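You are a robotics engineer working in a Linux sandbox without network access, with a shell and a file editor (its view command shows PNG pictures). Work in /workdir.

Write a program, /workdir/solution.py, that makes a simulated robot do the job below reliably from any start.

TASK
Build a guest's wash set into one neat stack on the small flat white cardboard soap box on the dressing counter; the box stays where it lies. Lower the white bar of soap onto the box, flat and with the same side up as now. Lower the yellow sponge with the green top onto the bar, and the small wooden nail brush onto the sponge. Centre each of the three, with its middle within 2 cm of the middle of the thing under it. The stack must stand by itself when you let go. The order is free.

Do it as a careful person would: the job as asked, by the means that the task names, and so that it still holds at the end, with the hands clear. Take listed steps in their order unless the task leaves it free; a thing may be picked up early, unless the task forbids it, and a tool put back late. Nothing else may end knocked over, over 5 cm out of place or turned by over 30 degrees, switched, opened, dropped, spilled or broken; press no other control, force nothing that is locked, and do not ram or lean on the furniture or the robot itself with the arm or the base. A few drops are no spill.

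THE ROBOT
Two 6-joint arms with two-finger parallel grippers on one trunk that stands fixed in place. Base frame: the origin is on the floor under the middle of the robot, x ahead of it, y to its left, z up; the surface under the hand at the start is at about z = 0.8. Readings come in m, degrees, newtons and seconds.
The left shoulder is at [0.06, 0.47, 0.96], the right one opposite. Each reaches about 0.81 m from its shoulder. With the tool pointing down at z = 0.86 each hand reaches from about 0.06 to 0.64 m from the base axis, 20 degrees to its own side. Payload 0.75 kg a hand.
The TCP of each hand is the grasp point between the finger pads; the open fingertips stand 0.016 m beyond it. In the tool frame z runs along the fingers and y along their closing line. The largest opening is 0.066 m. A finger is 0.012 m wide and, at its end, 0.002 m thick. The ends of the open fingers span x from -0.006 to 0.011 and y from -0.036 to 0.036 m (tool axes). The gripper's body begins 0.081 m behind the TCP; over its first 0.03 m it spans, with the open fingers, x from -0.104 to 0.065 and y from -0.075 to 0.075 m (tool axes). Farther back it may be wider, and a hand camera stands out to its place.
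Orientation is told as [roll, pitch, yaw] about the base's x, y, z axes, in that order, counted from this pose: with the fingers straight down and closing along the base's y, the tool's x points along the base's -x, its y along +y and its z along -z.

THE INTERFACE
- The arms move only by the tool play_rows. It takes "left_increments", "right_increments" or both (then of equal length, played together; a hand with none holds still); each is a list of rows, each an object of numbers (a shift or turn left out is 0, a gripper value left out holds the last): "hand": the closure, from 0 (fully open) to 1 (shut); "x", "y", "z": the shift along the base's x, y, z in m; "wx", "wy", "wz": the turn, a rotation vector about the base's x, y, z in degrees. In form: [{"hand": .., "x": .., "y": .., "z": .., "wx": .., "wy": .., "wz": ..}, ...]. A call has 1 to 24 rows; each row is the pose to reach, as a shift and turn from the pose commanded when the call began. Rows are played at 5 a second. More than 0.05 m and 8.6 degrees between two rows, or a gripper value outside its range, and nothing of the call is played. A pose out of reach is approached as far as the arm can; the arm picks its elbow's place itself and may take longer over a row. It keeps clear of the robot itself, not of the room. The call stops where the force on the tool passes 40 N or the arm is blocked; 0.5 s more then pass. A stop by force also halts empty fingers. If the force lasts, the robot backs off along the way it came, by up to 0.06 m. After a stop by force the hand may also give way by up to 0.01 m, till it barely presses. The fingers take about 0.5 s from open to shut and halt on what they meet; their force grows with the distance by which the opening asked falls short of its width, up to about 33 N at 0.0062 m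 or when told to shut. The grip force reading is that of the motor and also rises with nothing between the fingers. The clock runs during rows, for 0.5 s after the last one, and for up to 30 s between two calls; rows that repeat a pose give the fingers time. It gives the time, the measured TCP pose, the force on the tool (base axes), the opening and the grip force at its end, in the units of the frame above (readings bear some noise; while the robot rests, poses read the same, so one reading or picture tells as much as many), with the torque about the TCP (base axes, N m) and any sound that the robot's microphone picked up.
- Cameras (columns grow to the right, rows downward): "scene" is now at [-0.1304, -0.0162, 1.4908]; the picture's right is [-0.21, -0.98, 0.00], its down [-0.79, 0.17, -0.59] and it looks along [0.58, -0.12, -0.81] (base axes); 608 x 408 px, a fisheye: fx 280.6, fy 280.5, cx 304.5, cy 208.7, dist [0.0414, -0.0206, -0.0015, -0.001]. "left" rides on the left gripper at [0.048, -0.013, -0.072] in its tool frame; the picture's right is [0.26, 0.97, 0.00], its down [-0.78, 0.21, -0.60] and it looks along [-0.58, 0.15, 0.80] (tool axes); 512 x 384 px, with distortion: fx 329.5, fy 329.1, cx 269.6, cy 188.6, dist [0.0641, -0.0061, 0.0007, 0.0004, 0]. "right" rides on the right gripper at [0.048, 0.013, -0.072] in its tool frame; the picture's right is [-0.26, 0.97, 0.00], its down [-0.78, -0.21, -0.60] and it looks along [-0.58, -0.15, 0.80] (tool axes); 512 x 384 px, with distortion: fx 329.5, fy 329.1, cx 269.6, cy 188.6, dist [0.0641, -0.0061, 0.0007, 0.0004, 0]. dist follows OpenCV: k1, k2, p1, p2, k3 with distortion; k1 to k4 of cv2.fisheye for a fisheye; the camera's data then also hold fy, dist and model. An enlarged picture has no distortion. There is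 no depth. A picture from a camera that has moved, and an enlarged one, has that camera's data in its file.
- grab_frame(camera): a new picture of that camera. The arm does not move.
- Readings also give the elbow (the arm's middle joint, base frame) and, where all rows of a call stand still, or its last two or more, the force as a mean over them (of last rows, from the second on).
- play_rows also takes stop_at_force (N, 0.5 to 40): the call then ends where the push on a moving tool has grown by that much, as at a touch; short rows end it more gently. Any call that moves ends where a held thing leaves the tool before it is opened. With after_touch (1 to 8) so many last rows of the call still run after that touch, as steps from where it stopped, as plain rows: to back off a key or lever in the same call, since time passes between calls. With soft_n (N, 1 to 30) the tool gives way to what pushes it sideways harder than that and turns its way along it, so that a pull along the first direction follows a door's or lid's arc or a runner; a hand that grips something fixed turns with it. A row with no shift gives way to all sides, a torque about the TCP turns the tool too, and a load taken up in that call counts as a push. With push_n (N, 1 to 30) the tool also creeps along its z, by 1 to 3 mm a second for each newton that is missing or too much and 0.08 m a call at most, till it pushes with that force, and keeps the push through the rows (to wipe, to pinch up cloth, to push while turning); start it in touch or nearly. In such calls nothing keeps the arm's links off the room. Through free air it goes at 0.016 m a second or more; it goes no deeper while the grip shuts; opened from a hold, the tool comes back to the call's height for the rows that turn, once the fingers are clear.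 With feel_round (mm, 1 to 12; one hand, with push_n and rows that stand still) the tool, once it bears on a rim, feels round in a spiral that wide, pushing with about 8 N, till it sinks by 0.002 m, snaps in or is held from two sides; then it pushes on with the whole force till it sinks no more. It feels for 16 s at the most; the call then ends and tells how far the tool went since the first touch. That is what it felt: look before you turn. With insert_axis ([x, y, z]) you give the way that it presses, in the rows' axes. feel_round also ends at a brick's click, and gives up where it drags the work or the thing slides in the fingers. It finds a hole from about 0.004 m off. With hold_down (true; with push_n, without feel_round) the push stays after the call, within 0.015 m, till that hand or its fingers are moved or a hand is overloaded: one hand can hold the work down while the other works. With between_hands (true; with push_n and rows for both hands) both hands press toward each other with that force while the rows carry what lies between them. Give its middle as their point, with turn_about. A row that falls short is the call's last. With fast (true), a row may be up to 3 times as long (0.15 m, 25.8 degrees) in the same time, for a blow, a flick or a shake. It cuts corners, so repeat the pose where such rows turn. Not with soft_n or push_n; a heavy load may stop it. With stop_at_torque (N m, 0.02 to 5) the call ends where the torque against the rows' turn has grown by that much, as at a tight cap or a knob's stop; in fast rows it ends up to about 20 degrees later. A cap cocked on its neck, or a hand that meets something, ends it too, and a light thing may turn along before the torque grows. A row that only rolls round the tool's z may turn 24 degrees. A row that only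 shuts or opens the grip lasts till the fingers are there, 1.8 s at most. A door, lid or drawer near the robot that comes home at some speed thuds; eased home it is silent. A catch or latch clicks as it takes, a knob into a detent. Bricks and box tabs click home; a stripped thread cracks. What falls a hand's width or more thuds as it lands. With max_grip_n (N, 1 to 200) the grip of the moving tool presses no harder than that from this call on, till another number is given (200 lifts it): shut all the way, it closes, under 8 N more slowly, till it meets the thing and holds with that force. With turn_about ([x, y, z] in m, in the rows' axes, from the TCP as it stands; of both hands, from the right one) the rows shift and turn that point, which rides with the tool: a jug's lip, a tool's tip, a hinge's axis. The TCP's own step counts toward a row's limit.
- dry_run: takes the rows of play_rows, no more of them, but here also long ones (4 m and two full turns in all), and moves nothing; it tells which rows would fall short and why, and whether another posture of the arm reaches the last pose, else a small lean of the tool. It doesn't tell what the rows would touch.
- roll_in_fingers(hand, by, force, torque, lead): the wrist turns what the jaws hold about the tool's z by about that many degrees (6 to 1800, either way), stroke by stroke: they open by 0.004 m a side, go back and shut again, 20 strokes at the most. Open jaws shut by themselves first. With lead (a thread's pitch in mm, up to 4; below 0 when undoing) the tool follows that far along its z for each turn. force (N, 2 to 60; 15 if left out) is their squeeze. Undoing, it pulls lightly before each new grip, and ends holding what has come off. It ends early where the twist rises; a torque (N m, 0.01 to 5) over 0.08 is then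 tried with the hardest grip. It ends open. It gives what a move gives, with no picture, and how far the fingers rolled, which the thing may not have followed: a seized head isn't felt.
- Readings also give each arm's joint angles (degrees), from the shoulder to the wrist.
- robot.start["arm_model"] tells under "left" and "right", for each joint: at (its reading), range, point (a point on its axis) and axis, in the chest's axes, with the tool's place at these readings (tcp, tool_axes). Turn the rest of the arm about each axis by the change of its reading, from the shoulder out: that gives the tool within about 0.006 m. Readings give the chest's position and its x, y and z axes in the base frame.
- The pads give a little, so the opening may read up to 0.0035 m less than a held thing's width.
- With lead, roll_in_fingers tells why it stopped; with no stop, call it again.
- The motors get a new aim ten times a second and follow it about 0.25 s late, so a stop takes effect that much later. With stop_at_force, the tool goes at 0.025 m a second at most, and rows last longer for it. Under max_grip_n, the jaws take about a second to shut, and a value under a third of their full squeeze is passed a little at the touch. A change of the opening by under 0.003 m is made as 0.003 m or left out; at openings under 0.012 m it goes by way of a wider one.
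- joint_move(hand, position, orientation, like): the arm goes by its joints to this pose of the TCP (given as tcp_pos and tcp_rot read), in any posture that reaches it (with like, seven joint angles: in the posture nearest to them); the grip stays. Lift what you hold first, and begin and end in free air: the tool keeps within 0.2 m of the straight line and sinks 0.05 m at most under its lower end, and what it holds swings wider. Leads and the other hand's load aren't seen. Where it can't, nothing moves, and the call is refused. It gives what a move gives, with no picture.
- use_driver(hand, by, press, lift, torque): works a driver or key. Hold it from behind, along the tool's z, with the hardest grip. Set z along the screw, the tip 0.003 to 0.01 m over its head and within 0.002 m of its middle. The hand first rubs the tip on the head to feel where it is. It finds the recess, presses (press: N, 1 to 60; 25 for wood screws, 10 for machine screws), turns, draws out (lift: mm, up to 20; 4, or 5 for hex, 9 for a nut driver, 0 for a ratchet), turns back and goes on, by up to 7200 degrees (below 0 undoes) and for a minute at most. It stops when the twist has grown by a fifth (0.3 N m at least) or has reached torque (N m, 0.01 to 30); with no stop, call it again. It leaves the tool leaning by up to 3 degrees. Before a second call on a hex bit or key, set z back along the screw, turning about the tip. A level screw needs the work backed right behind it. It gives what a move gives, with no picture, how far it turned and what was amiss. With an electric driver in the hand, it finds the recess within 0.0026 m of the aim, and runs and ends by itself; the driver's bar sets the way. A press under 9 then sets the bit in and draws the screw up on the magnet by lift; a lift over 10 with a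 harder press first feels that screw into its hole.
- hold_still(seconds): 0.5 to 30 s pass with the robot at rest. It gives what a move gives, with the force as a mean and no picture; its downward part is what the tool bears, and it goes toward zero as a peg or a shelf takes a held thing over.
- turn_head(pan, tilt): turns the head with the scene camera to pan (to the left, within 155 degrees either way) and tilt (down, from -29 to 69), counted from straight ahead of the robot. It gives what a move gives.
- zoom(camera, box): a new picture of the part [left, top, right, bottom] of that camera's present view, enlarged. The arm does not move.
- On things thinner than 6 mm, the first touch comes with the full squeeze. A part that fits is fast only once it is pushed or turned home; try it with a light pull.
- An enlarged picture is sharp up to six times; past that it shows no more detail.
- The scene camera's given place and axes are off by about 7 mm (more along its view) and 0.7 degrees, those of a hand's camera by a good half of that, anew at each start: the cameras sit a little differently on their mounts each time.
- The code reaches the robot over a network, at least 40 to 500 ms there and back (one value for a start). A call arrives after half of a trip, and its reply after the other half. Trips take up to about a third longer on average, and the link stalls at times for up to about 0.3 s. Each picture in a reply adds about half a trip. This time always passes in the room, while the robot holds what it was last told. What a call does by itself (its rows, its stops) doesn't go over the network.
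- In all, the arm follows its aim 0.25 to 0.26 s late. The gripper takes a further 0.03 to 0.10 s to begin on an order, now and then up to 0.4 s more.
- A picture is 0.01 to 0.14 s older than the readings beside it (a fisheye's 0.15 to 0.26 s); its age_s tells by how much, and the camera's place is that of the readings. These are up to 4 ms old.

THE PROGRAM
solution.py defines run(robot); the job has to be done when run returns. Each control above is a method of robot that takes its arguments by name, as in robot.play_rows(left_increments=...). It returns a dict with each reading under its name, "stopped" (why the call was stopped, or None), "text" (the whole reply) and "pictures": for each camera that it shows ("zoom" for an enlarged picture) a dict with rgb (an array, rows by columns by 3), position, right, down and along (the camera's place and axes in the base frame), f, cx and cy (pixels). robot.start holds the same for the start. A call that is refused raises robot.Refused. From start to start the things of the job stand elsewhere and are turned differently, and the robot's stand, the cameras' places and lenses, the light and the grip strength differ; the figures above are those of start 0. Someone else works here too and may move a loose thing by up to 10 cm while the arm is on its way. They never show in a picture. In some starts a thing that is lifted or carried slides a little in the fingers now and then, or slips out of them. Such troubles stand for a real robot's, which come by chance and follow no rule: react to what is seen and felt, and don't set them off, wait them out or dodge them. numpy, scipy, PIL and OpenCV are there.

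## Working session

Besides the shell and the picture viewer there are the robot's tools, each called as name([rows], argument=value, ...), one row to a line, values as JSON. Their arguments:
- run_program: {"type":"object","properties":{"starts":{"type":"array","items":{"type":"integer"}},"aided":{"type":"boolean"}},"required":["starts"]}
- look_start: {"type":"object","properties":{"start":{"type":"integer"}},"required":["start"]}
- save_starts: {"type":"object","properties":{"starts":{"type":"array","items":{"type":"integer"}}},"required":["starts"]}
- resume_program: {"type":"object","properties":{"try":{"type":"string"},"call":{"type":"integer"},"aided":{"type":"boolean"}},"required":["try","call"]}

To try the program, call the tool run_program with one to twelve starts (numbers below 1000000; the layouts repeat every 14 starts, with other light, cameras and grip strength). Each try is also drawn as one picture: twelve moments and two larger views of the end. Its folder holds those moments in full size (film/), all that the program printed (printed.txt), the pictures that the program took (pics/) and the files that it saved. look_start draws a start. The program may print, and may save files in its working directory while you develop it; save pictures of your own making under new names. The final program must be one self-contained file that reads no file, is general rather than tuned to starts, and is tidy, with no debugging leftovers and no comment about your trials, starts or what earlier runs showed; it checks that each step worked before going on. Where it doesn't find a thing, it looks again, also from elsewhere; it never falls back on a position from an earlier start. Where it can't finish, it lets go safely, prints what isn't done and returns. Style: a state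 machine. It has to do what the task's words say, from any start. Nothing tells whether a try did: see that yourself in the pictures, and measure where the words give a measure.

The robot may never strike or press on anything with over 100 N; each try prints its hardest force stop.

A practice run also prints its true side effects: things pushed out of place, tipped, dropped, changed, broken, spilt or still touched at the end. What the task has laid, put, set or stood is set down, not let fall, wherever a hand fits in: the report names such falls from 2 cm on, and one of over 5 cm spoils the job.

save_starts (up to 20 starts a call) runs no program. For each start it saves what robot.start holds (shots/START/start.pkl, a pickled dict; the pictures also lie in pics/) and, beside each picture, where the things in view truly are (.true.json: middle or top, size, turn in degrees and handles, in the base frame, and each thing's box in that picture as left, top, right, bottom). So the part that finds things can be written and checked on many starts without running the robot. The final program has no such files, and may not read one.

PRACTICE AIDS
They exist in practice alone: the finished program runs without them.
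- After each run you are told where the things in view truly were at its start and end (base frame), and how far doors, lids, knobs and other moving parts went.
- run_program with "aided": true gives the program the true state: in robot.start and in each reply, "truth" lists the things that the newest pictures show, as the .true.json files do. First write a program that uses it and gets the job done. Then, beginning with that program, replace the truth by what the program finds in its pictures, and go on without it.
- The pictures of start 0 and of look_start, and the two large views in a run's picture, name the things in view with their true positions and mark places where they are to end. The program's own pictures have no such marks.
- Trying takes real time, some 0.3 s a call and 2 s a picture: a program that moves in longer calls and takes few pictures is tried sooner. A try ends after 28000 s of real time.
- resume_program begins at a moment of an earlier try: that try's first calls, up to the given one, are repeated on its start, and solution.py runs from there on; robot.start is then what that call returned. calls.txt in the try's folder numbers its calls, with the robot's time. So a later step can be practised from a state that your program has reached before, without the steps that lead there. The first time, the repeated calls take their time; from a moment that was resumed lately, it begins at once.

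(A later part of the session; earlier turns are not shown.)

run_program(starts=[74,87,67,64,41,33,45,39], aided=true)

```text
start 74: the program ran to its end; ended at 463 s after 344 calls; force stops 0; side effects: none; picture: runs/031_start74/film.png
truly, at the start (base frame, m): bar of soap middle [0.518, 0.018, 0.815], turned 0.0 degrees; soap box middle [0.507, 0.116, 0.817], turned 149.0 degrees; sponge middle [0.467, 0.239, 0.816]; nail brush middle [0.416, -0.106, 0.817], turned 0.0 degrees; silver bangle middle [0.635, -0.135, 0.806], turned -90.0 degrees; gold ring middle [0.67, -0.02, 0.807], turned -90.0 degrees; trinket dish middle [0.67, -0.02, 0.809], turned -90.0 degrees; wide counter drawer middle [0.541, -0.19, 0.685], slid to 0.0 (shut 0.0, open 0.41); dryer switch middle [0.702, 0.171, 0.847], slid to -0.0 (shut 0.0, open 0.014); powder brush middle [0.7, 0.39, 0.873], turned -90.0 degrees; comb middle [0.69, -0.265, 0.802], turned -52.0 degrees; top middle drawer middle [0.542, 0.28, 0.667], slid to 0.0 (shut 0.0, open 0.41)
truly, at the end (base frame, m): bar of soap middle [0.508, 0.117, 0.849], turned -21.0 degrees; soap box middle [0.507, 0.116, 0.817], turned 149.0 degrees; sponge middle [0.515, 0.125, 0.878]; nail brush middle [0.514, 0.124, 0.912], turned 164.0 degrees; lid middle [0.675, -0.425, 0.848], turned -80.0 degrees; powder brush middle [0.7, 0.39, 0.873], turned -90.0 degrees; body butter jar middle [0.675, -0.425, 0.825], turned -80.0 degrees; pink hair roller middle [0.67, -0.55, 0.834], turned -90.0 degrees; pink hair roller middle [0.655, -0.615, 0.834], turned -90.0 degrees
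truly, parts that move: wide counter drawer slides from 0 (shut) to 410 (open) mm: 0 at the start, 0 to 0 on the way, 0 at the end; dryer switch slides from 0 (shut) to 14 (open) mm: -0 at the start, -0 to -0 on the way, -0 at the end; top middle drawer slides from 0 (shut) to 410 (open) mm: 0 at the start, 0 to 0 on the way, 0 at the end; cleaner start key slides from 0 (shut) to 2 (open) mm: -0 at the start, -0 to -0 on the way, -0 at the end; jewelry cleaner lid turns from 0 (shut) to 104 (open) degrees: -0 at the start, -0 to -0 on the way, -0 at the end; second middle drawer slides from 0 (shut) to 410 (open) mm: 0 at the start, 0 to 0 on the way, 0 at the end; toothbrush button slides from 0 (shut) to 2 (open) mm: -0 at the start, -0 to -0 on the way, -0 at the end
CARRY: a move was stopped: stopped in row 18 (; The stack stands. soap(1,1,32,y10,t0) sponge(4,10,29,y-10,t+6) brush(-1,-1,34,y15,t11)

start 87: the program ran to its end; ended at 693 s after 476 calls; force stops 0; side effects: none; picture: runs/031_start87/film.png
truly, at the start (base frame, m): bar of soap middle [0.497, -0.085, 0.815], turned 0.0 degrees; soap box middle [0.433, 0.138, 0.817], turned -76.0 degrees; sponge middle [0.404, 0.03, 0.816]; nail brush middle [0.363, -0.12, 0.817], turned 0.0 degrees; silver bangle middle [0.585, -0.185, 0.806], turned -90.0 degrees; dryer switch middle [0.652, 0.121, 0.847], slid to -0.0 (shut 0.0, open 0.014); gold ring middle [0.62, -0.07, 0.807], turned -90.0 degrees; trinket dish middle [0.62, -0.07, 0.809], turned -90.0 degrees; top middle drawer middle [0.492, 0.23, 0.667], slid to 0.0 (shut 0.0, open 0.41); wide counter drawer middle [0.491, -0.24, 0.685], slid to 0.0 (shut 0.0, open 0.41); powder brush middle [0.65, 0.34, 0.873], turned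 -90.0 degrees; comb middle [0.64, -0.315, 0.802], turned -52.0 degrees; plum hair dryer middle [0.687, 0.177, 0.833], turned -90.0 degrees
truly, at the end (base frame, m): bar of soap middle [0.434, 0.138, 0.849], turned -76.0 degrees; soap box middle [0.433, 0.138, 0.817], turned -76.0 degrees; sponge middle [0.428, 0.14, 0.88]; nail brush middle [0.434, 0.128, 0.913], turned 95.0 degrees; lid middle [0.625, -0.475, 0.848], turned -80.0 degrees; body butter jar middle [0.625, -0.475, 0.825], turned -80.0 degrees; powder brush middle [0.65, 0.34, 0.873], turned -90.0 degrees; toothbrush head middle [0.714, -0.445, 0.992], turned -90.0 degrees; pink hair roller middle [0.62, -0.6, 0.834], turned -90.0 degrees; comb middle [0.64, -0.315, 0.802], turned -52.0 degrees; silver bangle middle [0.585, -0.185, 0.806], turned -90.0 degrees; wide counter drawer middle [0.491, -0.24, 0.685], slid to 0.0 (shut 0.0, open 0.41); electric toothbrush middle [0.715, -0.445, 0.884], turned -90.0 degrees
truly, parts that move: dryer switch slides from 0 (shut) to 14 (open) mm: -0 at the start, -0 to -0 on the way, -0 at the end; top middle drawer slides from 0 (shut) to 410 (open) mm: 0 at the start, 0 to 0 on the way, 0 at the end; wide counter drawer slides from 0 (shut) to 410 (open) mm: 0 at the start, 0 to 0 on the way, 0 at the end; cleaner start key slides from 0 (shut) to 2 (open) mm: -0 at the start, -0 to -0 on the way, -0 at the end; jewelry cleaner lid turns from 0 (shut) to 104 (open) degrees: -0 at the start, -0 to -0 on the way, -0 at the end; second middle drawer slides from 0 (shut) to 410 (open) mm: 0 at the start, 0 to 0 on the way, 0 at the end
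CARRY: a move was stopped: stopped in row 7 (l; The stack stands. soap(0,1,32,y0,t0) sponge(-3,-5,31,y-6,t+0) brush(13,3,33,y-3,t91)

start 67: the program ran to its end; ended at 755 s after 594 calls; force stops 0; side effects: none; picture: runs/031_start67/film.png
truly, at the start (base frame, m): bar of soap middle [0.399, -0.025, 0.815], turned 0.0 degrees; soap box middle [0.465, 0.119, 0.817], turned 172.0 degrees; sponge middle [0.353, 0.139, 0.816]; nail brush middle [0.475, 0.047, 0.817], turned 0.0 degrees; dryer switch middle [0.652, 0.221, 0.847], slid to -0.0 (shut 0.0, open 0.014); powder brush middle [0.65, 0.44, 0.873], turned -90.0 degrees; plum hair dryer middle [0.687, 0.277, 0.833], turned -90.0 degrees; top middle drawer middle [0.492, 0.33, 0.667], slid to 0.0 (shut 0.0, open 0.41); gold ring middle [0.62, 0.03, 0.807], turned -90.0 degrees; trinket dish middle [0.62, 0.03, 0.809], turned -90.0 degrees; silver bangle middle [0.585, -0.085, 0.806], turned -90.0 degrees; wide counter drawer middle [0.491, -0.14, 0.685], slid to 0.0 (shut 0.0, open 0.41)
truly, at the end (base frame, m): bar of soap middle [0.465, 0.122, 0.849], turned -7.0 degrees; soap box middle [0.465, 0.119, 0.817], turned 172.0 degrees; sponge middle [0.471, 0.137, 0.877]; nail brush middle [0.469, 0.136, 0.911], turned 3.0 degrees; lid middle [0.625, -0.375, 0.848], turned -80.0 degrees; powder brush middle [0.65, 0.44, 0.873], turned -90.0 degrees; pink hair roller middle [0.62, -0.5, 0.834], turned -90.0 degrees; body butter jar middle [0.625, -0.375, 0.825], turned -80.0 degrees; pink hair roller middle [0.605, -0.565, 0.834], turned -90.0 degrees; toothbrush head middle [0.714, -0.345, 0.992], turned -90.0 degrees; toothbrush button middle [0.7, -0.345, 0.904], slid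 to -0.0 (shut 0.0, open 0.002); top middle drawer middle [0.492, 0.33, 0.667], slid to 0.0 (shut 0.0, open 0.41); dryer switch middle [0.652, 0.221, 0.847], slid to -0.0 (shut 0.0, open 0.014)
truly, parts that move: dryer switch slides from 0 (shut) to 14 (open) mm: -0 at the start, -0 to -0 on the way, -0 at the end; top middle drawer slides from 0 (shut) to 410 (open) mm: 0 at the start, 0 to 0 on the way, 0 at the end; wide counter drawer slides from 0 (shut) to 410 (open) mm: 0 at the start, 0 to 0 on the way, 0 at the end; toothbrush button slides from 0 (shut) to 2 (open) mm: -0 at the start, -0 to -0 on the way, -0 at the end; cleaner start key slides from 0 (shut) to 2 (open) mm: -0 at the start, -0 to -0 on the way, -0 at the end; jewelry cleaner lid turns from 0 (shut) to 104 (open) degrees: -0 at the start, -0 to -0 on the way, -0 at the end; second middle drawer slides from 0 (shut) to 410 (open) mm: 0 at the start, 0 to 0 on the way, 0 at the end
GRASP: a move was stopped: stopped in row 3 (l; GRASP: the fingers do not close on the sponge; The stack stands. soap(-0,3,32,y1,t0) sponge(4,16,28,y9,t+6) brush(-2,-1,34,y1,t12)

start 64: the program ran to its end; ended at 476 s after 324 calls; force stops 0; side effects: none; picture: runs/031_start64/film.png
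truly, at the start (base frame, m): bar of soap middle [0.493, -0.02, 0.815], turned 0.0 degrees; soap box middle [0.5, 0.11, 0.817], turned -90.0 degrees; sponge middle [0.409, 0.195, 0.816]; nail brush middle [0.331, -0.007, 0.817], turned 0.0 degrees; pink hair roller middle [0.605, -0.615, 0.834], turned -90.0 degrees; dryer switch middle [0.652, 0.171, 0.847], slid to -0.0 (shut 0.0, open 0.014); pink hair roller middle [0.62, -0.55, 0.834], turned -90.0 degrees; powder brush middle [0.65, 0.39, 0.873], turned -90.0 degrees; top middle drawer middle [0.492, 0.28, 0.667], slid to 0.0 (shut 0.0, open 0.41); top right drawer middle [0.492, -0.65, 0.668], slid to 0.0 (shut 0.0, open 0.41); hand mirror middle [0.642, -0.75, 0.806], turned -48.0 degrees; lid middle [0.625, -0.425, 0.848], turned -80.0 degrees; trinket dish middle [0.62, -0.02, 0.809], turned -90.0 degrees; roller heater switch middle [0.735, -0.674, 0.862], slid to 0.0 (shut 0.0, open 0.018); plum hair dryer middle [0.687, 0.227, 0.833], turned -90.0 degrees; body butter jar middle [0.625, -0.425, 0.825], turned -80.0 degrees
truly, at the end (base frame, m): bar of soap middle [0.499, 0.106, 0.849], turned 92.0 degrees; soap box middle [0.5, 0.11, 0.817], turned -90.0 degrees; sponge middle [0.499, 0.101, 0.879]; nail brush middle [0.498, 0.102, 0.912], turned -109.0 degrees; lid middle [0.625, -0.425, 0.848], turned -80.0 degrees; powder brush middle [0.65, 0.39, 0.873], turned -90.0 degrees; body butter jar middle [0.625, -0.425, 0.825], turned -80.0 degrees; pink hair roller middle [0.62, -0.55, 0.834], turned -90.0 degrees; pink hair roller middle [0.605, -0.615, 0.834], turned -90.0 degrees; toothbrush head middle [0.714, -0.395, 0.992], turned -90.0 degrees; top middle drawer middle [0.492, 0.28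, 0.667], slid to 0.0 (shut 0.0, open 0.41); comb middle [0.64, -0.265, 0.802], turned -52.0 degrees; electric toothbrush middle [0.715, -0.395, 0.884], turned -90.0 degrees
truly, parts that move: dryer switch slides from 0 (shut) to 14 (open) mm: -0 at the start, -0 to -0 on the way, -0 at the end; top middle drawer slides from 0 (shut) to 410 (open) mm: 0 at the start, 0 to 0 on the way, 0 at the end; top right drawer slides from 0 (shut) to 410 (open) mm: 0 at the start, 0 to 0 on the way, 0 at the end; roller heater switch slides from 0 (shut) to 18 (open) mm: 0 at the start, 0 to 0 on the way, 0 at the end; toothbrush button slides from 0 (shut) to 2 (open) mm: -0 at the start, -0 to -0 on the way, -0 at the end; wide counter drawer slides from 0 (shut) to 410 (open) mm: 0 at the start, 0 to 0 on the way, 0 at the end; cleaner start key slides from 0 (shut) to 2 (open) mm: -0 at the start, -0 to -0 on the way, -0 at the end; jewelry cleaner lid turns from 0 (shut) to 104 (open) degrees: -0 at the start, -0 to -0 on the way, -0 at the end
APPROACH: the soap is not where it was; The stack stands. soap(-4,1,32,y2,t0) sponge(-5,0,30,y-22,t+1) brush(1,1,33,y1,t2)

start 41: the program ran to its end; ended at 458 s after 335 calls; force stops 0; side effects: none; picture: runs/031_start41/film.png
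truly, at the start (base frame, m): bar of soap middle [0.497, -0.058, 0.815], turned 0.0 degrees; soap box middle [0.478, 0.134, 0.817], turned 95.0 degrees; sponge middle [0.314, 0.242, 0.816]; nail brush middle [0.386, -0.03, 0.817], turned 0.0 degrees; silver bangle middle [0.585, -0.135, 0.806], turned -90.0 degrees; gold ring middle [0.62, -0.02, 0.807], turned -90.0 degrees; trinket dish middle [0.62, -0.02, 0.809], turned -90.0 degrees; dryer switch middle [0.652, 0.171, 0.847], slid to -0.0 (shut 0.0, open 0.014); wide counter drawer middle [0.491, -0.19, 0.685], slid to 0.0 (shut 0.0, open 0.41); powder brush middle [0.65, 0.39, 0.873], turned -90.0 degrees; top middle drawer middle [0.492, 0.28, 0.667], slid to 0.0 (shut 0.0, open 0.41); comb middle [0.64, -0.265, 0.802], turned -52.0 degrees; plum hair dryer middle [0.687, 0.227, 0.833], turned -90.0 degrees
truly, at the end (base frame, m): bar of soap middle [0.477, 0.134, 0.849], turned 97.0 degrees; soap box middle [0.478, 0.134, 0.817], turned 95.0 degrees; sponge middle [0.469, 0.134, 0.879]; nail brush middle [0.469, 0.133, 0.912], turned -84.0 degrees; lid middle [0.625, -0.425, 0.848], turned -80.0 degrees; powder brush middle [0.65, 0.39, 0.873], turned -90.0 degrees; body butter jar middle [0.625, -0.425, 0.825], turned -80.0 degrees; pink hair roller middle [0.62, -0.55, 0.834], turned -90.0 degrees; toothbrush head middle [0.714, -0.395, 0.992], turned -90.0 degrees; pink hair roller middle [0.605, -0.615, 0.834], turned -90.0 degrees; toothbrush button middle [0.7, -0.395, 0.904], slid to -0.0 (shut 0.0, open 0.002); top middle drawer middle [0.492, 0.28, 0.667], slid to 0.0 (shut 0.0, open 0.41); comb middle [0.64, -0.265, 0.802], turned -52.0 degrees
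truly, parts that move: dryer switch slides from 0 (shut) to 14 (open) mm: -0 at the start, -0 to -0 on the way, -0 at the end; wide counter drawer slides from 0 (shut) to 410 (open) mm: 0 at the start, 0 to 0 on the way, 0 at the end; top middle drawer slides from 0 (shut) to 410 (open) mm: 0 at the start, 0 to 0 on the way, 0 at the end; toothbrush button slides from 0 (shut) to 2 (open) mm: -0 at the start, -0 to -0 on the way, -0 at the end; cleaner start key slides from 0 (shut) to 2 (open) mm: -0 at the start, -0 to -0 on the way, -0 at the end; jewelry cleaner lid turns from 0 (shut) to 104 (open) degrees: -0 at the start, -0 to -0 on the way, -0 at the end; second middle drawer slides from 0 (shut) to 410 (open) mm: 0 at the start, 0 to 0 on the way, 0 at the end
GRASP: a move was stopped: stopped in row 3 (r; The stack stands. soap(0,1,32,y2,t0) sponge(1,8,30,y1,t+3) brush(-1,0,33,y-2,t9)

start 33: the program ran to its end; ended at 463 s after 344 calls; force stops 0; side effects: none; picture: runs/031_start33/film.png
truly, at the start (base frame, m): bar of soap middle [0.437, -0.055, 0.815], turned 0.0 degrees; soap box middle [0.497, 0.147, 0.817], turned 102.0 degrees; sponge middle [0.361, 0.099, 0.816]; nail brush middle [0.368, 0.029, 0.817], turned 0.0 degrees; silver bangle middle [0.585, -0.135, 0.806], turned -90.0 degrees; dryer switch middle [0.652, 0.171, 0.847], slid to -0.0 (shut 0.0, open 0.014); gold ring middle [0.62, -0.02, 0.807], turned -90.0 degrees; trinket dish middle [0.62, -0.02, 0.809], turned -90.0 degrees; wide counter drawer middle [0.491, -0.19, 0.685], slid to 0.0 (shut 0.0, open 0.41); powder brush middle [0.65, 0.39, 0.873], turned -90.0 degrees; top middle drawer middle [0.492, 0.28, 0.667], slid to 0.0 (shut 0.0,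 open 0.41); comb middle [0.64, -0.265, 0.802], turned -52.0 degrees; plum hair dryer middle [0.687, 0.227, 0.833], turned -90.0 degrees
truly, at the end (base frame, m): bar of soap middle [0.495, 0.146, 0.849], turned 103.0 degrees; soap box middle [0.497, 0.147, 0.817], turned 102.0 degrees; sponge middle [0.493, 0.148, 0.88]; nail brush middle [0.488, 0.149, 0.912], turned -77.0 degrees; lid middle [0.625, -0.425, 0.848], turned -80.0 degrees; powder brush middle [0.65, 0.39, 0.873], turned -90.0 degrees; body butter jar middle [0.625, -0.425, 0.825], turned -80.0 degrees; pink hair roller middle [0.62, -0.55, 0.834], turned -90.0 degrees; pink hair roller middle [0.605, -0.615, 0.834], turned -90.0 degrees; toothbrush head middle [0.714, -0.395, 0.992], turned -90.0 degrees; top middle drawer middle [0.492, 0.28, 0.667], slid to 0.0 (shut 0.0, open 0.41); comb middle [0.64, -0.265, 0.802], turned -52.0 degrees; electric toothbrush middle [0.715, -0.395, 0.884], turned -90.0 degrees
truly, parts that move: dryer switch slides from 0 (shut) to 14 (open) mm: -0 at the start, -0 to -0 on the way, -0 at the end; wide counter drawer slides from 0 (shut) to 410 (open) mm: 0 at the start, 0 to 0 on the way, 0 at the end; top middle drawer slides from 0 (shut) to 410 (open) mm: 0 at the start, 0 to 0 on the way, 0 at the end; cleaner start key slides from 0 (shut) to 2 (open) mm: -0 at the start, -0 to -0 on the way, -0 at the end; jewelry cleaner lid turns from 0 (shut) to 104 (open) degrees: -0 at the start, -0 to -0 on the way, -0 at the end; second middle drawer slides from 0 (shut) to 410 (open) mm: 0 at the start, 0 to 0 on the way, 0 at the end
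The stack stands. soap(-1,2,32,y1,t0) sponge(2,1,31,y0,t+3) brush(2,5,32,y-0,t8)

start 45: the program ran to its end; ended at 520 s after 414 calls; force stops 0; side effects: none; picture: runs/031_start45/film.png
truly, at the start (base frame, m): bar of soap middle [0.497, -0.085, 0.815], turned 0.0 degrees; soap box middle [0.433, 0.138, 0.817], turned -76.0 degrees; sponge middle [0.404, 0.03, 0.816]; nail brush middle [0.363, -0.12, 0.817], turned 0.0 degrees; silver bangle middle [0.585, -0.185, 0.806], turned -90.0 degrees; gold ring middle [0.62, -0.07, 0.807], turned -90.0 degrees; trinket dish middle [0.62, -0.07, 0.809], turned -90.0 degrees; wide counter drawer middle [0.491, -0.24, 0.685], slid to 0.0 (shut 0.0, open 0.41); comb middle [0.64, -0.315, 0.802], turned -52.0 degrees; lid middle [0.625, -0.475, 0.848], turned -80.0 degrees; body butter jar middle [0.625, -0.475, 0.825], turned -80.0 degrees; electric toothbrush middle [0.715, -0.445, 0.884], turned -90.0 degrees; dryer switch middle [0.652, 0.121, 0.847], slid to -0.0 (shut 0.0, open 0.014)
truly, at the end (base frame, m): bar of soap middle [0.434, 0.138, 0.849], turned -77.0 degrees; soap box middle [0.436, 0.139, 0.817], turned -76.0 degrees; sponge middle [0.429, 0.138, 0.88]; nail brush middle [0.427, 0.138, 0.913], turned 99.0 degrees; lid middle [0.625, -0.475, 0.848], turned -80.0 degrees; powder brush middle [0.65, 0.34, 0.873], turned -90.0 degrees; body butter jar middle [0.625, -0.475, 0.825], turned -80.0 degrees; pink hair roller middle [0.62, -0.6, 0.834], turned -90.0 degrees; toothbrush head middle [0.714, -0.445, 0.992], turned -90.0 degrees; comb middle [0.64, -0.315, 0.802], turned -52.0 degrees; silver bangle middle [0.585, -0.185, 0.806], turned -90.0 degrees; wide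 counter drawer middle [0.491, -0.24, 0.685], slid to 0.0 (shut 0.0, open 0.41); electric toothbrush middle [0.715, -0.445, 0.884], turned -90.0 degrees
truly, parts that move: wide counter drawer slides from 0 (shut) to 410 (open) mm: 0 at the start, 0 to 0 on the way, 0 at the end; dryer switch slides from 0 (shut) to 14 (open) mm: -0 at the start, -0 to -0 on the way, -0 at the end; cleaner start key slides from 0 (shut) to 2 (open) mm: -0 at the start, -0 to -0 on the way, -0 at the end; jewelry cleaner lid turns from 0 (shut) to 104 (open) degrees: -0 at the start, -0 to -0 on the way, -0 at the end; top middle drawer slides from 0 (shut) to 410 (open) mm: 0 at the start, 0 to 0 on the way, 0 at the end; second middle drawer slides from 0 (shut) to 410 (open) mm: 0 at the start, 0 to 0 on the way, 0 at the end
The stack stands. soap(1,-2,32,y-1,t0) sponge(-1,-5,31,y-3,t+-1) brush(-0,-2,33,y-1,t0)

start 39: the program ran to its end; ended at 399 s after 278 calls; force stops 0; side effects: none; picture: runs/031_start39/film.png
truly, at the start (base frame, m): bar of soap middle [0.399, -0.025, 0.815], turned 0.0 degrees; soap box middle [0.465, 0.119, 0.817], turned 172.0 degrees; sponge middle [0.353, 0.139, 0.816]; nail brush middle [0.475, 0.047, 0.817], turned 0.0 degrees; dryer switch middle [0.652, 0.221, 0.847], slid to -0.0 (shut 0.0, open 0.014); silver bangle middle [0.585, -0.085, 0.806], turned -90.0 degrees; powder brush middle [0.65, 0.44, 0.873], turned -90.0 degrees; wide counter drawer middle [0.491, -0.14, 0.685], slid to 0.0 (shut 0.0, open 0.41); gold ring middle [0.62, 0.03, 0.807], turned -90.0 degrees; trinket dish middle [0.62, 0.03, 0.809], turned -90.0 degrees; top middle drawer middle [0.492, 0.33, 0.667], slid to 0.0 (shut 0.0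, open 0.41)
truly, at the end (base frame, m): bar of soap middle [0.465, 0.12, 0.849], turned -9.0 degrees; soap box middle [0.465, 0.119, 0.817], turned 172.0 degrees; sponge middle [0.465, 0.134, 0.878]; nail brush middle [0.472, 0.134, 0.911], turned -8.0 degrees; lid middle [0.625, -0.375, 0.848], turned -80.0 degrees; powder brush middle [0.65, 0.44, 0.873], turned -90.0 degrees; pink hair roller middle [0.62, -0.5, 0.834], turned -90.0 degrees; body butter jar middle [0.625, -0.375, 0.825], turned -80.0 degrees; pink hair roller middle [0.605, -0.565, 0.834], turned -90.0 degrees; top middle drawer middle [0.492, 0.33, 0.667], slid to 0.0 (shut 0.0, open 0.41); toothbrush head middle [0.714, -0.345, 0.992], turned -90.0 degrees; toothbrush button middle [0.7, -0.345, 0.904], slid to -0.0 (shut 0.0, open 0.002); dryer switch middle [0.652, 0.221, 0.847], slid to -0.0 (shut 0.0, open 0.014)
truly, parts that move: dryer switch slides from 0 (shut) to 14 (open) mm: -0 at the start, -0 to -0 on the way, -0 at the end; wide counter drawer slides from 0 (shut) to 410 (open) mm: 0 at the start, 0 to 0 on the way, 0 at the end; top middle drawer slides from 0 (shut) to 410 (open) mm: 0 at the start, 0 to 0 on the way, 0 at the end; toothbrush button slides from 0 (shut) to 2 (open) mm: -0 at the start, -0 to -0 on the way, -0 at the end; cleaner start key slides from 0 (shut) to 2 (open) mm: -0 at the start, -0 to -0 on the way, -0 at the end; jewelry cleaner lid turns from 0 (shut) to 104 (open) degrees: -0 at the start, -0 to -0 on the way, -0 at the end; second middle drawer slides from 0 (shut) to 410 (open) mm: 0 at the start, 0 to 0 on the way, 0 at the end
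The stack stands. soap(-0,1,32,y-1,t0) sponge(-2,14,29,y-1,t+5) brush(7,1,33,y2,t11)
```

```bash
cd /workdir; for s in 67 39 74 41; do echo == $s; grep -E 'MOVE|^   stack s|before s|^[A-Z]|overlap|seen.*864' runs/031_start$s/log.txt | sed 's/ | true.*//; s/seen box[^ ]* /seen /' | cut -c1-130 | sed -n '/MOVE sponge/,$p'; done
```

```text
== 67
 MOVE sponge left 45 13 c1 (365,142,800,y2) (483,123,864,y-7)
   overlap 0.95
   before soap(-1,-0,32,y0,t10) sponge(1,3,31,y1,t+3)
   seen soap(483,123,834,y-7,p0) sponge(486,142,864,y-8,p0) brush(367,349,800,y-89,p0)
   stack soap(-1,3,32,y0,t0) sponge(5,17,28,y-0,t+5)
 MOVE sponge left 45 13 c5 (486,142,864,y-8) (400,-40,800,y-75)
GRASP: the fingers do not close on the sponge
   stack soap(-1,3,32,y0,t0)
 MOVE sponge-p1 left 45 13 c2 (481,242,800,y2) (483,126,864,y171)
   overlap 0.88
   before soap(-1,3,32,y0,t0) sponge(-2,1,32,y7,t+3)
   seen soap(483,126,834,y-9,p0) sponge(484,145,864,y174,p1) brush(367,349,800,y-89,p0)
   stack soap(-1,3,32,y0,t0) sponge(2,19,28,y1,t+5)
 MOVE sponge-p1 left 45 13 c7 (484,145,864,y174) (400,-40,800,y105)
   before soap(-0,2,32,y1,t0)
   stack soap(-0,2,32,y1,t0)
 MOVE sponge-p1 left 45 13 c2 (401,-58,800,y-75) (484,125,864,y-9)
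   overlap 0.83
   before soap(-0,3,32,y1,t0) sponge(-0,4,31,y-3,t+2)
   seen soap(484,125,834,y-9,p0) sponge(487,142,864,y4,p1) brush(367,349,800,y-89,p0)
   stack soap(-0,3,32,y1,t0) sponge(4,16,28,y10,t+6)
 MOVE brush left 0 20 c2 (367,349,800,y-89) (485,134,896,y-176)
   before soap(-0,3,32,y1,t0) sponge(4,17,28,y9,t+5) brush(1,-5,35,y2,t5)
   seen soap(484,125,834,y-9,p0) sponge(487,142,864,y3,p1) brush(486,140,896,y-176,p0)
   stack soap(-0,3,32,y1,t0) sponge(4,16,28,y9,t+6) brush(-2,-1,34,y1,t12)
The stack stands.
== 39
 MOVE sponge left 45 13 c1 (353,147,800,y1) (465,125,864,y-10)
   overlap 0.97
   before soap(-0,1,32,y-1,t0) sponge(-4,-1,32,y-1,t+1)
   seen soap(465,125,834,y-10,p0) sponge(464,138,864,y-8,p0) brush(358,287,800,y-89,p0)
   stack soap(-0,1,32,y-1,t0) sponge(-2,13,29,y0,t+5)
 MOVE brush left 0 20 c2 (358,287,800,y-89) (462,130,896,y-8)
   before soap(-0,1,32,y-1,t0) sponge(-5,12,28,y0,t+3) brush(4,-3,33,y1,t4)
   seen soap(465,125,834,y-10,p0) sponge(464,139,864,y-10,p0) brush(469,139,896,y-8,p0)
   stack soap(-0,1,32,y-1,t0) sponge(-2,14,29,y-1,t+5) brush(7,1,33,y2,t11)
The stack stands.
== 74
 MOVE sponge left 45 13 c1 (475,256,800,y1) (520,131,864,y157)
   overlap 0.85
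   before soap(1,1,32,y10,t0) sponge(0,2,31,y-2,t+4)
   seen soap(520,131,834,y-23,p0) sponge(527,140,864,y156,p0) brush(426,-96,800,y0,p0)
   stack soap(1,1,32,y10,t0) sponge(5,9,30,y-3,t+5)
 MOVE brush right 0 20 c9 (426,-96,800,y0) (430,-55,800,y105)
CARRY: a move was stopped: stopped in row 18 (right hand): the held thing left the tool; the commanded pose is now the measured on
   seen soap(520,131,834,y-23,p0) sponge(527,140,864,y156,p0) brush(369,-195,800,y58,p0)
   stack soap(1,1,32,y10,t0) sponge(5,9,30,y-3,t+5)
 MOVE brush right 0 28 c10 (369,-195,800,y58) (430,-25,800,y-75)
   before soap(1,1,32,y10,t0) sponge(5,9,30,y-3,t+5)
   seen soap(520,131,834,y-23,p0) sponge(527,140,864,y156,p0) brush(419,-19,800,y-75,p0)
   stack soap(1,1,32,y10,t0) sponge(5,9,30,y-3,t+5)
 MOVE brush left 0 28 c7 (419,-19,800,y-75) (524,133,896,y-14)
   before soap(1,0,32,y10,t2) sponge(4,9,30,y-10,t+3) brush(-4,-5,33,y16,t5)
   seen soap(520,131,834,y-23,p0) sponge(526,140,864,y151,p0) brush(524,140,896,y-15,p0)
   stack soap(1,1,32,y10,t0) sponge(4,10,29,y-10,t+6) brush(-1,-1,34,y15,t11)
The stack stands.
== 41
 MOVE sponge left -45 13 c1 (315,253,800,y1) (483,146,864,y97)
   overlap 0.91
   before soap(0,1,32,y2,t0) sponge(3,2,32,y-5,t+4)
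   seen soap(483,146,834,y-83,p0) sponge(471,144,864,y98,p0) brush(390,-22,800,y0,p0)
   stack soap(0,1,32,y2,t0) sponge(0,10,30,y0,t+4)
 MOVE brush left 0 28 c2 (390,-22,800,y0) (479,145,896,y-82)
   before soap(0,1,32,y2,t0) sponge(1,8,30,y2,t+3) brush(0,-5,34,y-2,t4)
   seen soap(483,146,834,y-83,p0) sponge(472,145,864,y100,p0) brush(471,144,896,y-82,p0)
   stack soap(0,1,32,y2,t0) sponge(1,8,30,y1,t+3) brush(-1,0,33,y-2,t9)
The stack stands.
```

```bash
cd /workdir && ls && wc -l src/*.py && cat src/p6_job.py
```

```text
_all.py
col.py
cu.pkl
cu.py
data.py
debug.py
dev.py
ed.py
err.pkl
ev.py
exp1.py
exp10.py
exp11.py
exp12.py
exp13.py
exp14.py
exp2.py
exp3.py
exp4.py
exp5.py
exp6.py
exp7.py
exp8.py
exp9.py
final_v22.py
items.pkl
lib0.py
lib1.py
mk.sh
mkx.sh
off.pkl
pics
rp.py
runs
shots
sm.py
soapA.pkl
soapB.pkl
soapC.pkl
solution.py
src
src_v1
src_v20
src_v21
src_v22
src_v23
start0
t1.py
t_33.py
t_aim.py
t_b.py
t_b2.py
t_cl.py
t_cu.py
t_cu2.py
t_cu3.py
t_cu4.py
t_cu5.py
t_cu6.py
t_dbg.py
t_end.py
t_err.py
t_face.py
t_find.py
t_finger.py
t_fol.py
t_g.py
t_g2.py
t_gap.py
t_ink.py
t_ink2.py
t_j.py
t_joint.py
t_let.py
t_let2.py
t_low.py
t_low2.py
t_mp.py
t_mp2.py
t_off.py
t_plan.py
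t_po.py
t_reg.py
t_reg2.py
t_rel.py
t_ridge.py
t_rz.py
t_s1.py
t_seat.py
t_seat2.py
t_seat3.py
t_seat4.py
t_sg.py
t_shape.py
t_shape2.py
t_slip.py
t_soap.py
t_sp.py
t_survey.py
t_sv.py
t_sv2.py
t_tr.py
t_v.py
t_z.py
tl.py
tr.py
v
vw.py
  181 src/p1_base.py
  217 src/p2_vision.py
  235 src/p3_survey.py
  291 src/p4_plan.py
  327 src/p5_arm.py
  357 src/p6_job.py
 1608 total

# ------------------------------------------------------------------------------ state machine

HEAD_VIEWS = ((4, 48, (185, 130, 425, 290)), (-12, 52, (140, 90, 470, 310)), (22, 52, (140, 90, 470, 310)))
HAND_VIEWS = (("left", 0.31, 0.26), ("left", 0.31, 0.1), ("right", 0.31, -0.08))
CENTRED = 0.018
WELL_CENTRED = 0.011
EMPTY = 0.003
DOUBTFUL = 2
MOST_TROUBLES = 16
MOST_MOVES = 30


class State(Enum):
    PREPARE = auto()
    SURVEY = auto()
    SEARCH = auto()
    PLAN = auto()
    SHOVE = auto()
    AIM = auto()
    APPROACH = auto()
    GRASP = auto()
    CARRY = auto()
    LOWER = auto()
    OVERTURN = auto()
    RELEASE = auto()
    RETREAT = auto()
    RECOVER = auto()
    GIVE_UP = auto()
    DONE = auto()


class Job:
    """Each state is a method that does one step, checks it and names the next state.

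    Doubts count how often in a row a thing was not as it seemed; a doubtful one is moved before all else.
    """

    def __init__(self, robot):
        self.rig = Rig(robot)
        self.arms = {side: Arm(self.rig, side) for side in SHOULDERS}
        self.arm = self.arms["left"]
        self.things, self.pile, self.last_seen, self.doubts = {}, {"box": Spot(BOX)}, {}, Counter()
        self.overview = self.planner = self.move = self.sighting = self.aimed = self.held = self.seat = None
        self.set_down, self.failed_states, self.moves, self.attempts = set(), [], 0, 0

    def run(self):
        state = State.PREPARE
        while state is not State.DONE:
            try:
                state = getattr(self, state.name.lower())()
            except Trouble as trouble:
                print(f"{state.name}: {trouble}")
                self.failed_states.append(state)
                state = State.RECOVER if len(self.failed_states) < 2 * MOST_TROUBLES else State.GIVE_UP

    # What the states share.

    def obstacles(self, without=None):
        if self.planner is None:
            return [everywhere(COUNTER_Z + 0.1)]
        return [everywhere(COUNTER_Z - 0.015), self.planner.clutter, *obstacles_of(self.things, without)]

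    def head_view(self, pan, tilt, box):
        self.rig.call("turn_head", pan=pan, tilt=tilt)
        return View(self.rig.picture("zoom", camera="scene", box=list(box)))

    def hand_view(self, side, x, y):
        self.arm = self.arms[side]
        self.arm.travel((attitude(0, 10), np.array([x, y, 1.02])), self.obstacles())
        view = self.arm.look()
        self.arm.park(self.obstacles())
        return view

    def take_in(self, view):
        """Add what a view shows to the known things; true once all four are known."""
        self.things = with_loose(view, self.things) if self.things else interpret(view, self.pile)
        self.last_seen.update(self.things)
        return len(self.things) == len(LAYERS)

    def glimpse_rest(self):
        """Take patches of colour for the things that lie askew; true if each has one."""
        things = self.things or with_loose(self.overview, {"box": self.last_seen["box"]})
        patches = {name: glimpse(without_things(self.overview, things), name, self.last_seen.get(name, things["box"]))
                   for name in LAYERS if name not in things}
        if None in patches.values():
            return False
        self.things = {**things, **patches}
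        self.doubts |= Counter(dict.fromkeys(patches, DOUBTFUL))
        return True

    def begin(self, move):
        self.move, self.arm, self.aimed, self.attempts = move, self.arms[move.side], None, 0
        if not move.grip.force:
            return State.SHOVE
        return State.AIM if move.target.is_stacked else State.APPROACH

    def settle_over(self, pile, goal, height):
        """Find a pile from above and come down to a height over a goal pose on or beside it."""
        arm, top = self.arm, list(pile.values())[-1]
        sighting, middle = Sighting(arm, pile, self.things), top.point + UP * 0.6 * top.shape.size[2]
        high, low = raised(goal, height + 0.035), raised(goal, height)
        arm.travel(peeking(high, middle), self.obstacles())
        sighting.find()
        for pose in (high, low):
            arm.glide(sighting.reading(peeking(pose, middle)))
            sighting.follow()
        sighting.fix_tilt()
        arm.glide(sighting.reading(low))
        return sighting

    def settle_beside(self, spot, goal):
        """Come over a goal pose, guided by the nearest thing beyond doubt if there is one near a spot."""
        known = [name for name in self.things.keys() - list(self.pile)[:-1]
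                 if self.doubts[name] < DOUBTFUL and self.things[name].distance(spot) < 0.1]
        if not known:
            self.arm.travel(raised(goal, 0.05), self.obstacles())
            return Sighting(self.arm, {}, {})
        guide = min(known, key=lambda name: self.things[name].distance(spot))
        self.doubts[guide] += 1
        sighting = self.settle_over(self.pile if guide in self.pile else {guide: self.things[guide]}, goal, 0.05)
        self.doubts[guide] = 0
        return sighting

    def holding(self):
        return self.held is not None and self.arm.opening > EMPTY

    def check_hold(self):
        if not self.holding():
            raise Trouble(f"the {self.move.name} is not in the fingers")

    def let_go(self):
        self.arm.let_go(self.move.grip.opening)
        self.held = None

    def release_pose(self):
        return (self.aimed or self.sighting).reading(compose(self.move.target.frame, inverse(self.held)))

    # The states.

    def prepare(self):
        """Take both hands out of the head camera's sight and measure their cameras' mounts."""
        for arm in self.arms.values():
            self.arm = arm
            arm.park(self.obstacles())
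            arm.anchor()
            for _ in range(2):
                if arm.calibrate():
                    break
                arm.glide((arm.command[0], arm.command[1] + [0.05, 0, 0]), 0.025)
        return State.SURVEY

    def survey(self):
        self.things, self.overview = {}, self.head_view(*HEAD_VIEWS[0])
        return State.PLAN if self.take_in(self.overview) else State.SEARCH

    def search(self):
        """Look for what is missing with the head turned, then by colour, then with the hands' cameras."""
        found = (any(map(self.take_in, starmap(self.head_view, HEAD_VIEWS)))
                 or self.move and self.glimpse_rest()
                 or any(map(self.take_in, starmap(self.hand_view, HAND_VIEWS)))
                 or self.last_seen and self.glimpse_rest())
        return State.PLAN if found else State.GIVE_UP

    def plan(self):
        """Judge the stack as it stands, and choose the next move.

        A layer that fell there does not count. The top one is easy to mend, so at first it has to lie better.
        """
        things = self.things
        self.planner = planner = self.planner or Planner(*clutter_and_edge(self.overview, things))
        self.pile = pile = {name: things[name] for name in LAYERS if name == "box" or things[name].is_stacked}
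        *covered, top = pile
        limits = dict.fromkeys(covered, CENTRED) | {top: min(WELL_CENTRED + 0.001 * self.moves, CENTRED)}
        sound = all(upper in pile.keys() & self.set_down and pile[lower].distance(pile[upper]) < limits[upper]
                    for lower, upper in zip(covered, LAYERS[1:]))
        if sound and top == LAYERS[-1]:
            print("The stack stands.")
            return State.DONE
        self.moves += 1
        if self.moves > MOST_MOVES or len(self.failed_states) > MOST_TROUBLES:
            return State.GIVE_UP
        unfit = [name for name in LAYERS[1:] if name not in covered
                 and (things[name].is_standing or self.doubts[name] >= DOUBTFUL)]
        if not unfit:
            return self.begin(planner.next_move(things, pile) if sound else planner.aside(top, things, pile))
        name = min(unfit, key=self.doubts.get)
        liftable = name == top and not things[name].is_standing and self.doubts[name] < 2 * DOUBTFUL
        return self.begin(planner.aside(name, things, pile) if liftable else planner.shove(name, things))

    def shove(self):
        """Push a thing that stands, leans or has no room for the fingers, so that it lies flat and free."""
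        move, arm = self.move, self.arm
        start, end = (compose(spot.frame, move.grip.frame) for spot in (move.source, move.target))
        arm.set_opening(move.grip.opening)
        sighting = self.settle_beside(move.source, start)
        self.doubts[move.name] += 1
        start, end = sighting.reading(start), sighting.reading(end)
        arm.line_up(start, 0.026)
        arm.sink(start, start[1][2])
        if arm.pose[1][2] > start[1][2] + 0.014:
            raise Trouble(f"the fingers do not get down behind the {move.name}")
        arm.steer(end[1])
        arm.steer(end[1] + (start[1] - end[1]) * 0.012 / move.source.distance(move.target))
        arm.rise(0.035)
        self.things[move.name], self.doubts[move.name] = move.target, 0
        return State.RETREAT

    def aim(self):
        """Measure the stack with the empty hand, from the posture in which it will set the thing down."""
        move, arm, top = self.move, self.arm, list(self.pile)[-1]
        goal = compose(move.target.frame, move.grip.frame)
        self.doubts[top] += 1
        self.aimed = self.settle_over(self.pile, goal, 0.03)
        self.aimed.follow()
        pose = self.aimed.reading(goal)
        arm.creep(pose, min(0.0, pose[1][2] + 0.016 - arm.pose[1][2]))
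        self.aimed.follow()
        self.doubts[top] = 0
        arm.rise(0.02)
        return State.APPROACH

    def approach(self):
        """Come down around the thing, steered by the hand camera.

        After a mishap the soap may lie upside down, which shows by its lack of lettering.
        """
        move, arm = self.move, self.arm
        goal = compose(move.source.frame, move.grip.frame)
        self.doubts[move.name] += 1
        arm.set_opening(move.grip.opening)
        pile = {**self.pile, move.name: move.source} if move.source.is_stacked else {move.name: move.source}
        self.sighting = sighting = self.settle_over(pile, goal, 0.05)
        sighting.follow()
        if move.name == "soap":
            self.move = replace(move, source=rocked(sighting.view, move.source))
            if self.failed_states and move.target.is_stacked and lettering(sighting.view, move.source.frame) is None:
                print("The soap lies upside down.")
                arm.park(self.obstacles())
                return self.begin(self.planner.overturning("soap", self.things, self.pile))
        for height in (0.038, 0.028, 0.017, 0.007, 0.0):
            mark = raised(goal, height)
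            for _ in range(5):
                pose = sighting.reading(mark)
                arm.creep(pose, min(0.0, pose[1][2] - arm.pose[1][2]))
                sighting.follow()
                along, across, above = (sighting.true(arm.pose)[1] - mark[1]) @ turn(UP * angles_of(goal[0])[0])
                if abs(across) < 0.002 and abs(along) < 0.003 and above < 0.003:
                    break
            else:
                raise Trouble(f"the hand does not settle over the {move.name}")
        return State.GRASP

    def grasp(self):
        """Close the fingers, which centres the thing between them, and lift it."""
        move, arm = self.move, self.arm
        axes, point = compose(inverse(self.sighting.true(arm.pose)), move.source.frame)
        arm.set_opening(0.0, move.grip.force)
        if not move.grip.widths[0] < arm.opening < move.grip.widths[1]:
            self.let_go()
            raise Trouble(f"the fingers do not close on the {move.name}")
        self.held, self.doubts[move.name] = (axes, point - (axes @ move.grip.frame[1] + point) * [0, 1, 0]), 0
        self.set_down.discard(move.name)
        self.seat = arm.look().maps["sponge"] if move.name == "sponge" else None
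        arm.rise(0.015)
        self.check_hold()
        return State.CARRY

    def carry(self):
        """Bring the thing over its place. The sponge may swing about its corner, and then is unfit for the stack."""
        move, arm = self.move, self.arm
        if move.target.is_stacked:
            self.pile[move.name] = move.target
        load = placed(move.source.footprint(), compose(self.held, inverse(move.source.frame)))
        arm.travel(raised(self.release_pose(), 0.055), self.obstacles(move.name), load)
        self.check_hold()
        if self.aimed and self.seat is not None and overlap(self.seat, arm.look().maps["sponge"]) < 0.75:
            self.attempts += 1
            raise Trouble("the sponge has swung in the fingers")
        return State.OVERTURN if move.target.is_overturned else State.LOWER

    def lower(self):
        """Allow for a slide in the fingers, line up, and come down until the thing is borne.

        Pressed onto the soap, the sponge would squeeze out sideways, so there the height alone counts.
        """
        arm, move = self.arm, self.move
        if move.name != "sponge":
            self.held = reseated(arm, move.source.shape, self.held)
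        goal = self.release_pose()
        arm.rise(goal[1][2] + 0.03 - arm.pose[1][2])
        arm.glide(raised(goal, 0.045))
        arm.line_up(goal, 0.022)
        if move.name == "sponge":
            arm.sink(goal, goal[1][2] - (0.001 if self.aimed else 0.004))
        elif move.name == "brush" and self.aimed:
            arm.sink(goal, goal[1][2] + 0.005)
        elif not arm.sink(goal, goal[1][2] - 0.02):
            raise Trouble(f"nothing bears the {move.name}")
        self.check_hold()
        return State.RELEASE

    def overturn(self):
        """Stand the thing on its end, so that it comes to lie on its other face when it is let go."""
        arm, goal = self.arm, self.release_pose()
        arm.glide(raised(goal, 0.03))
        arm.steer(goal[1])
        self.check_hold()
        return State.RELEASE

    def release(self):
        move, arm = self.move, self.arm
        self.let_go()
        self.things[move.name] = move.target
        self.set_down.add(move.name)
        if arm.opening < move.grip.opening - 0.004:
            raise Trouble("the fingers do not open")
        arm.rise(0.035)
        return State.RETREAT

    def retreat(self):
        self.arm.park(self.obstacles())
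        return State.SURVEY

    def recover(self):
        """Try again with what is still held, else take it back; with an empty hand, start afresh."""
        arm, move = self.arm, self.move
        if move is not None:
            self.planner.shun(move)
        if self.held is not None:
            arm.set_opening(0.0, move.grip.force)
        if self.holding():
            self.attempts += 1
            if self.attempts > 1:
                self.move, self.aimed = replace(move, target=move.source), None
            arm.rise(0.015)
            return State.CARRY
        if self.held is not None:
            self.let_go()
        arm.rise(0.035)
        if self.failed_states[-1] is State.RETREAT:
            arm.anchor()
        return State.RETREAT if self.planner else State.PREPARE

    def give_up(self):
        """Set down what is still held right where it is, and tell what is not done."""
        with suppress(Trouble):
            if self.holding():
                self.arm.sink(self.arm.pose, COUNTER_Z)
                self.release()
        undone = [name for name in LAYERS[1:] if name not in self.things or not self.things[name].is_stacked]
        print("Not done:", ", ".join(undone) or "centring")
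        return State.DONE


def run(robot):
    Job(robot).run()
```

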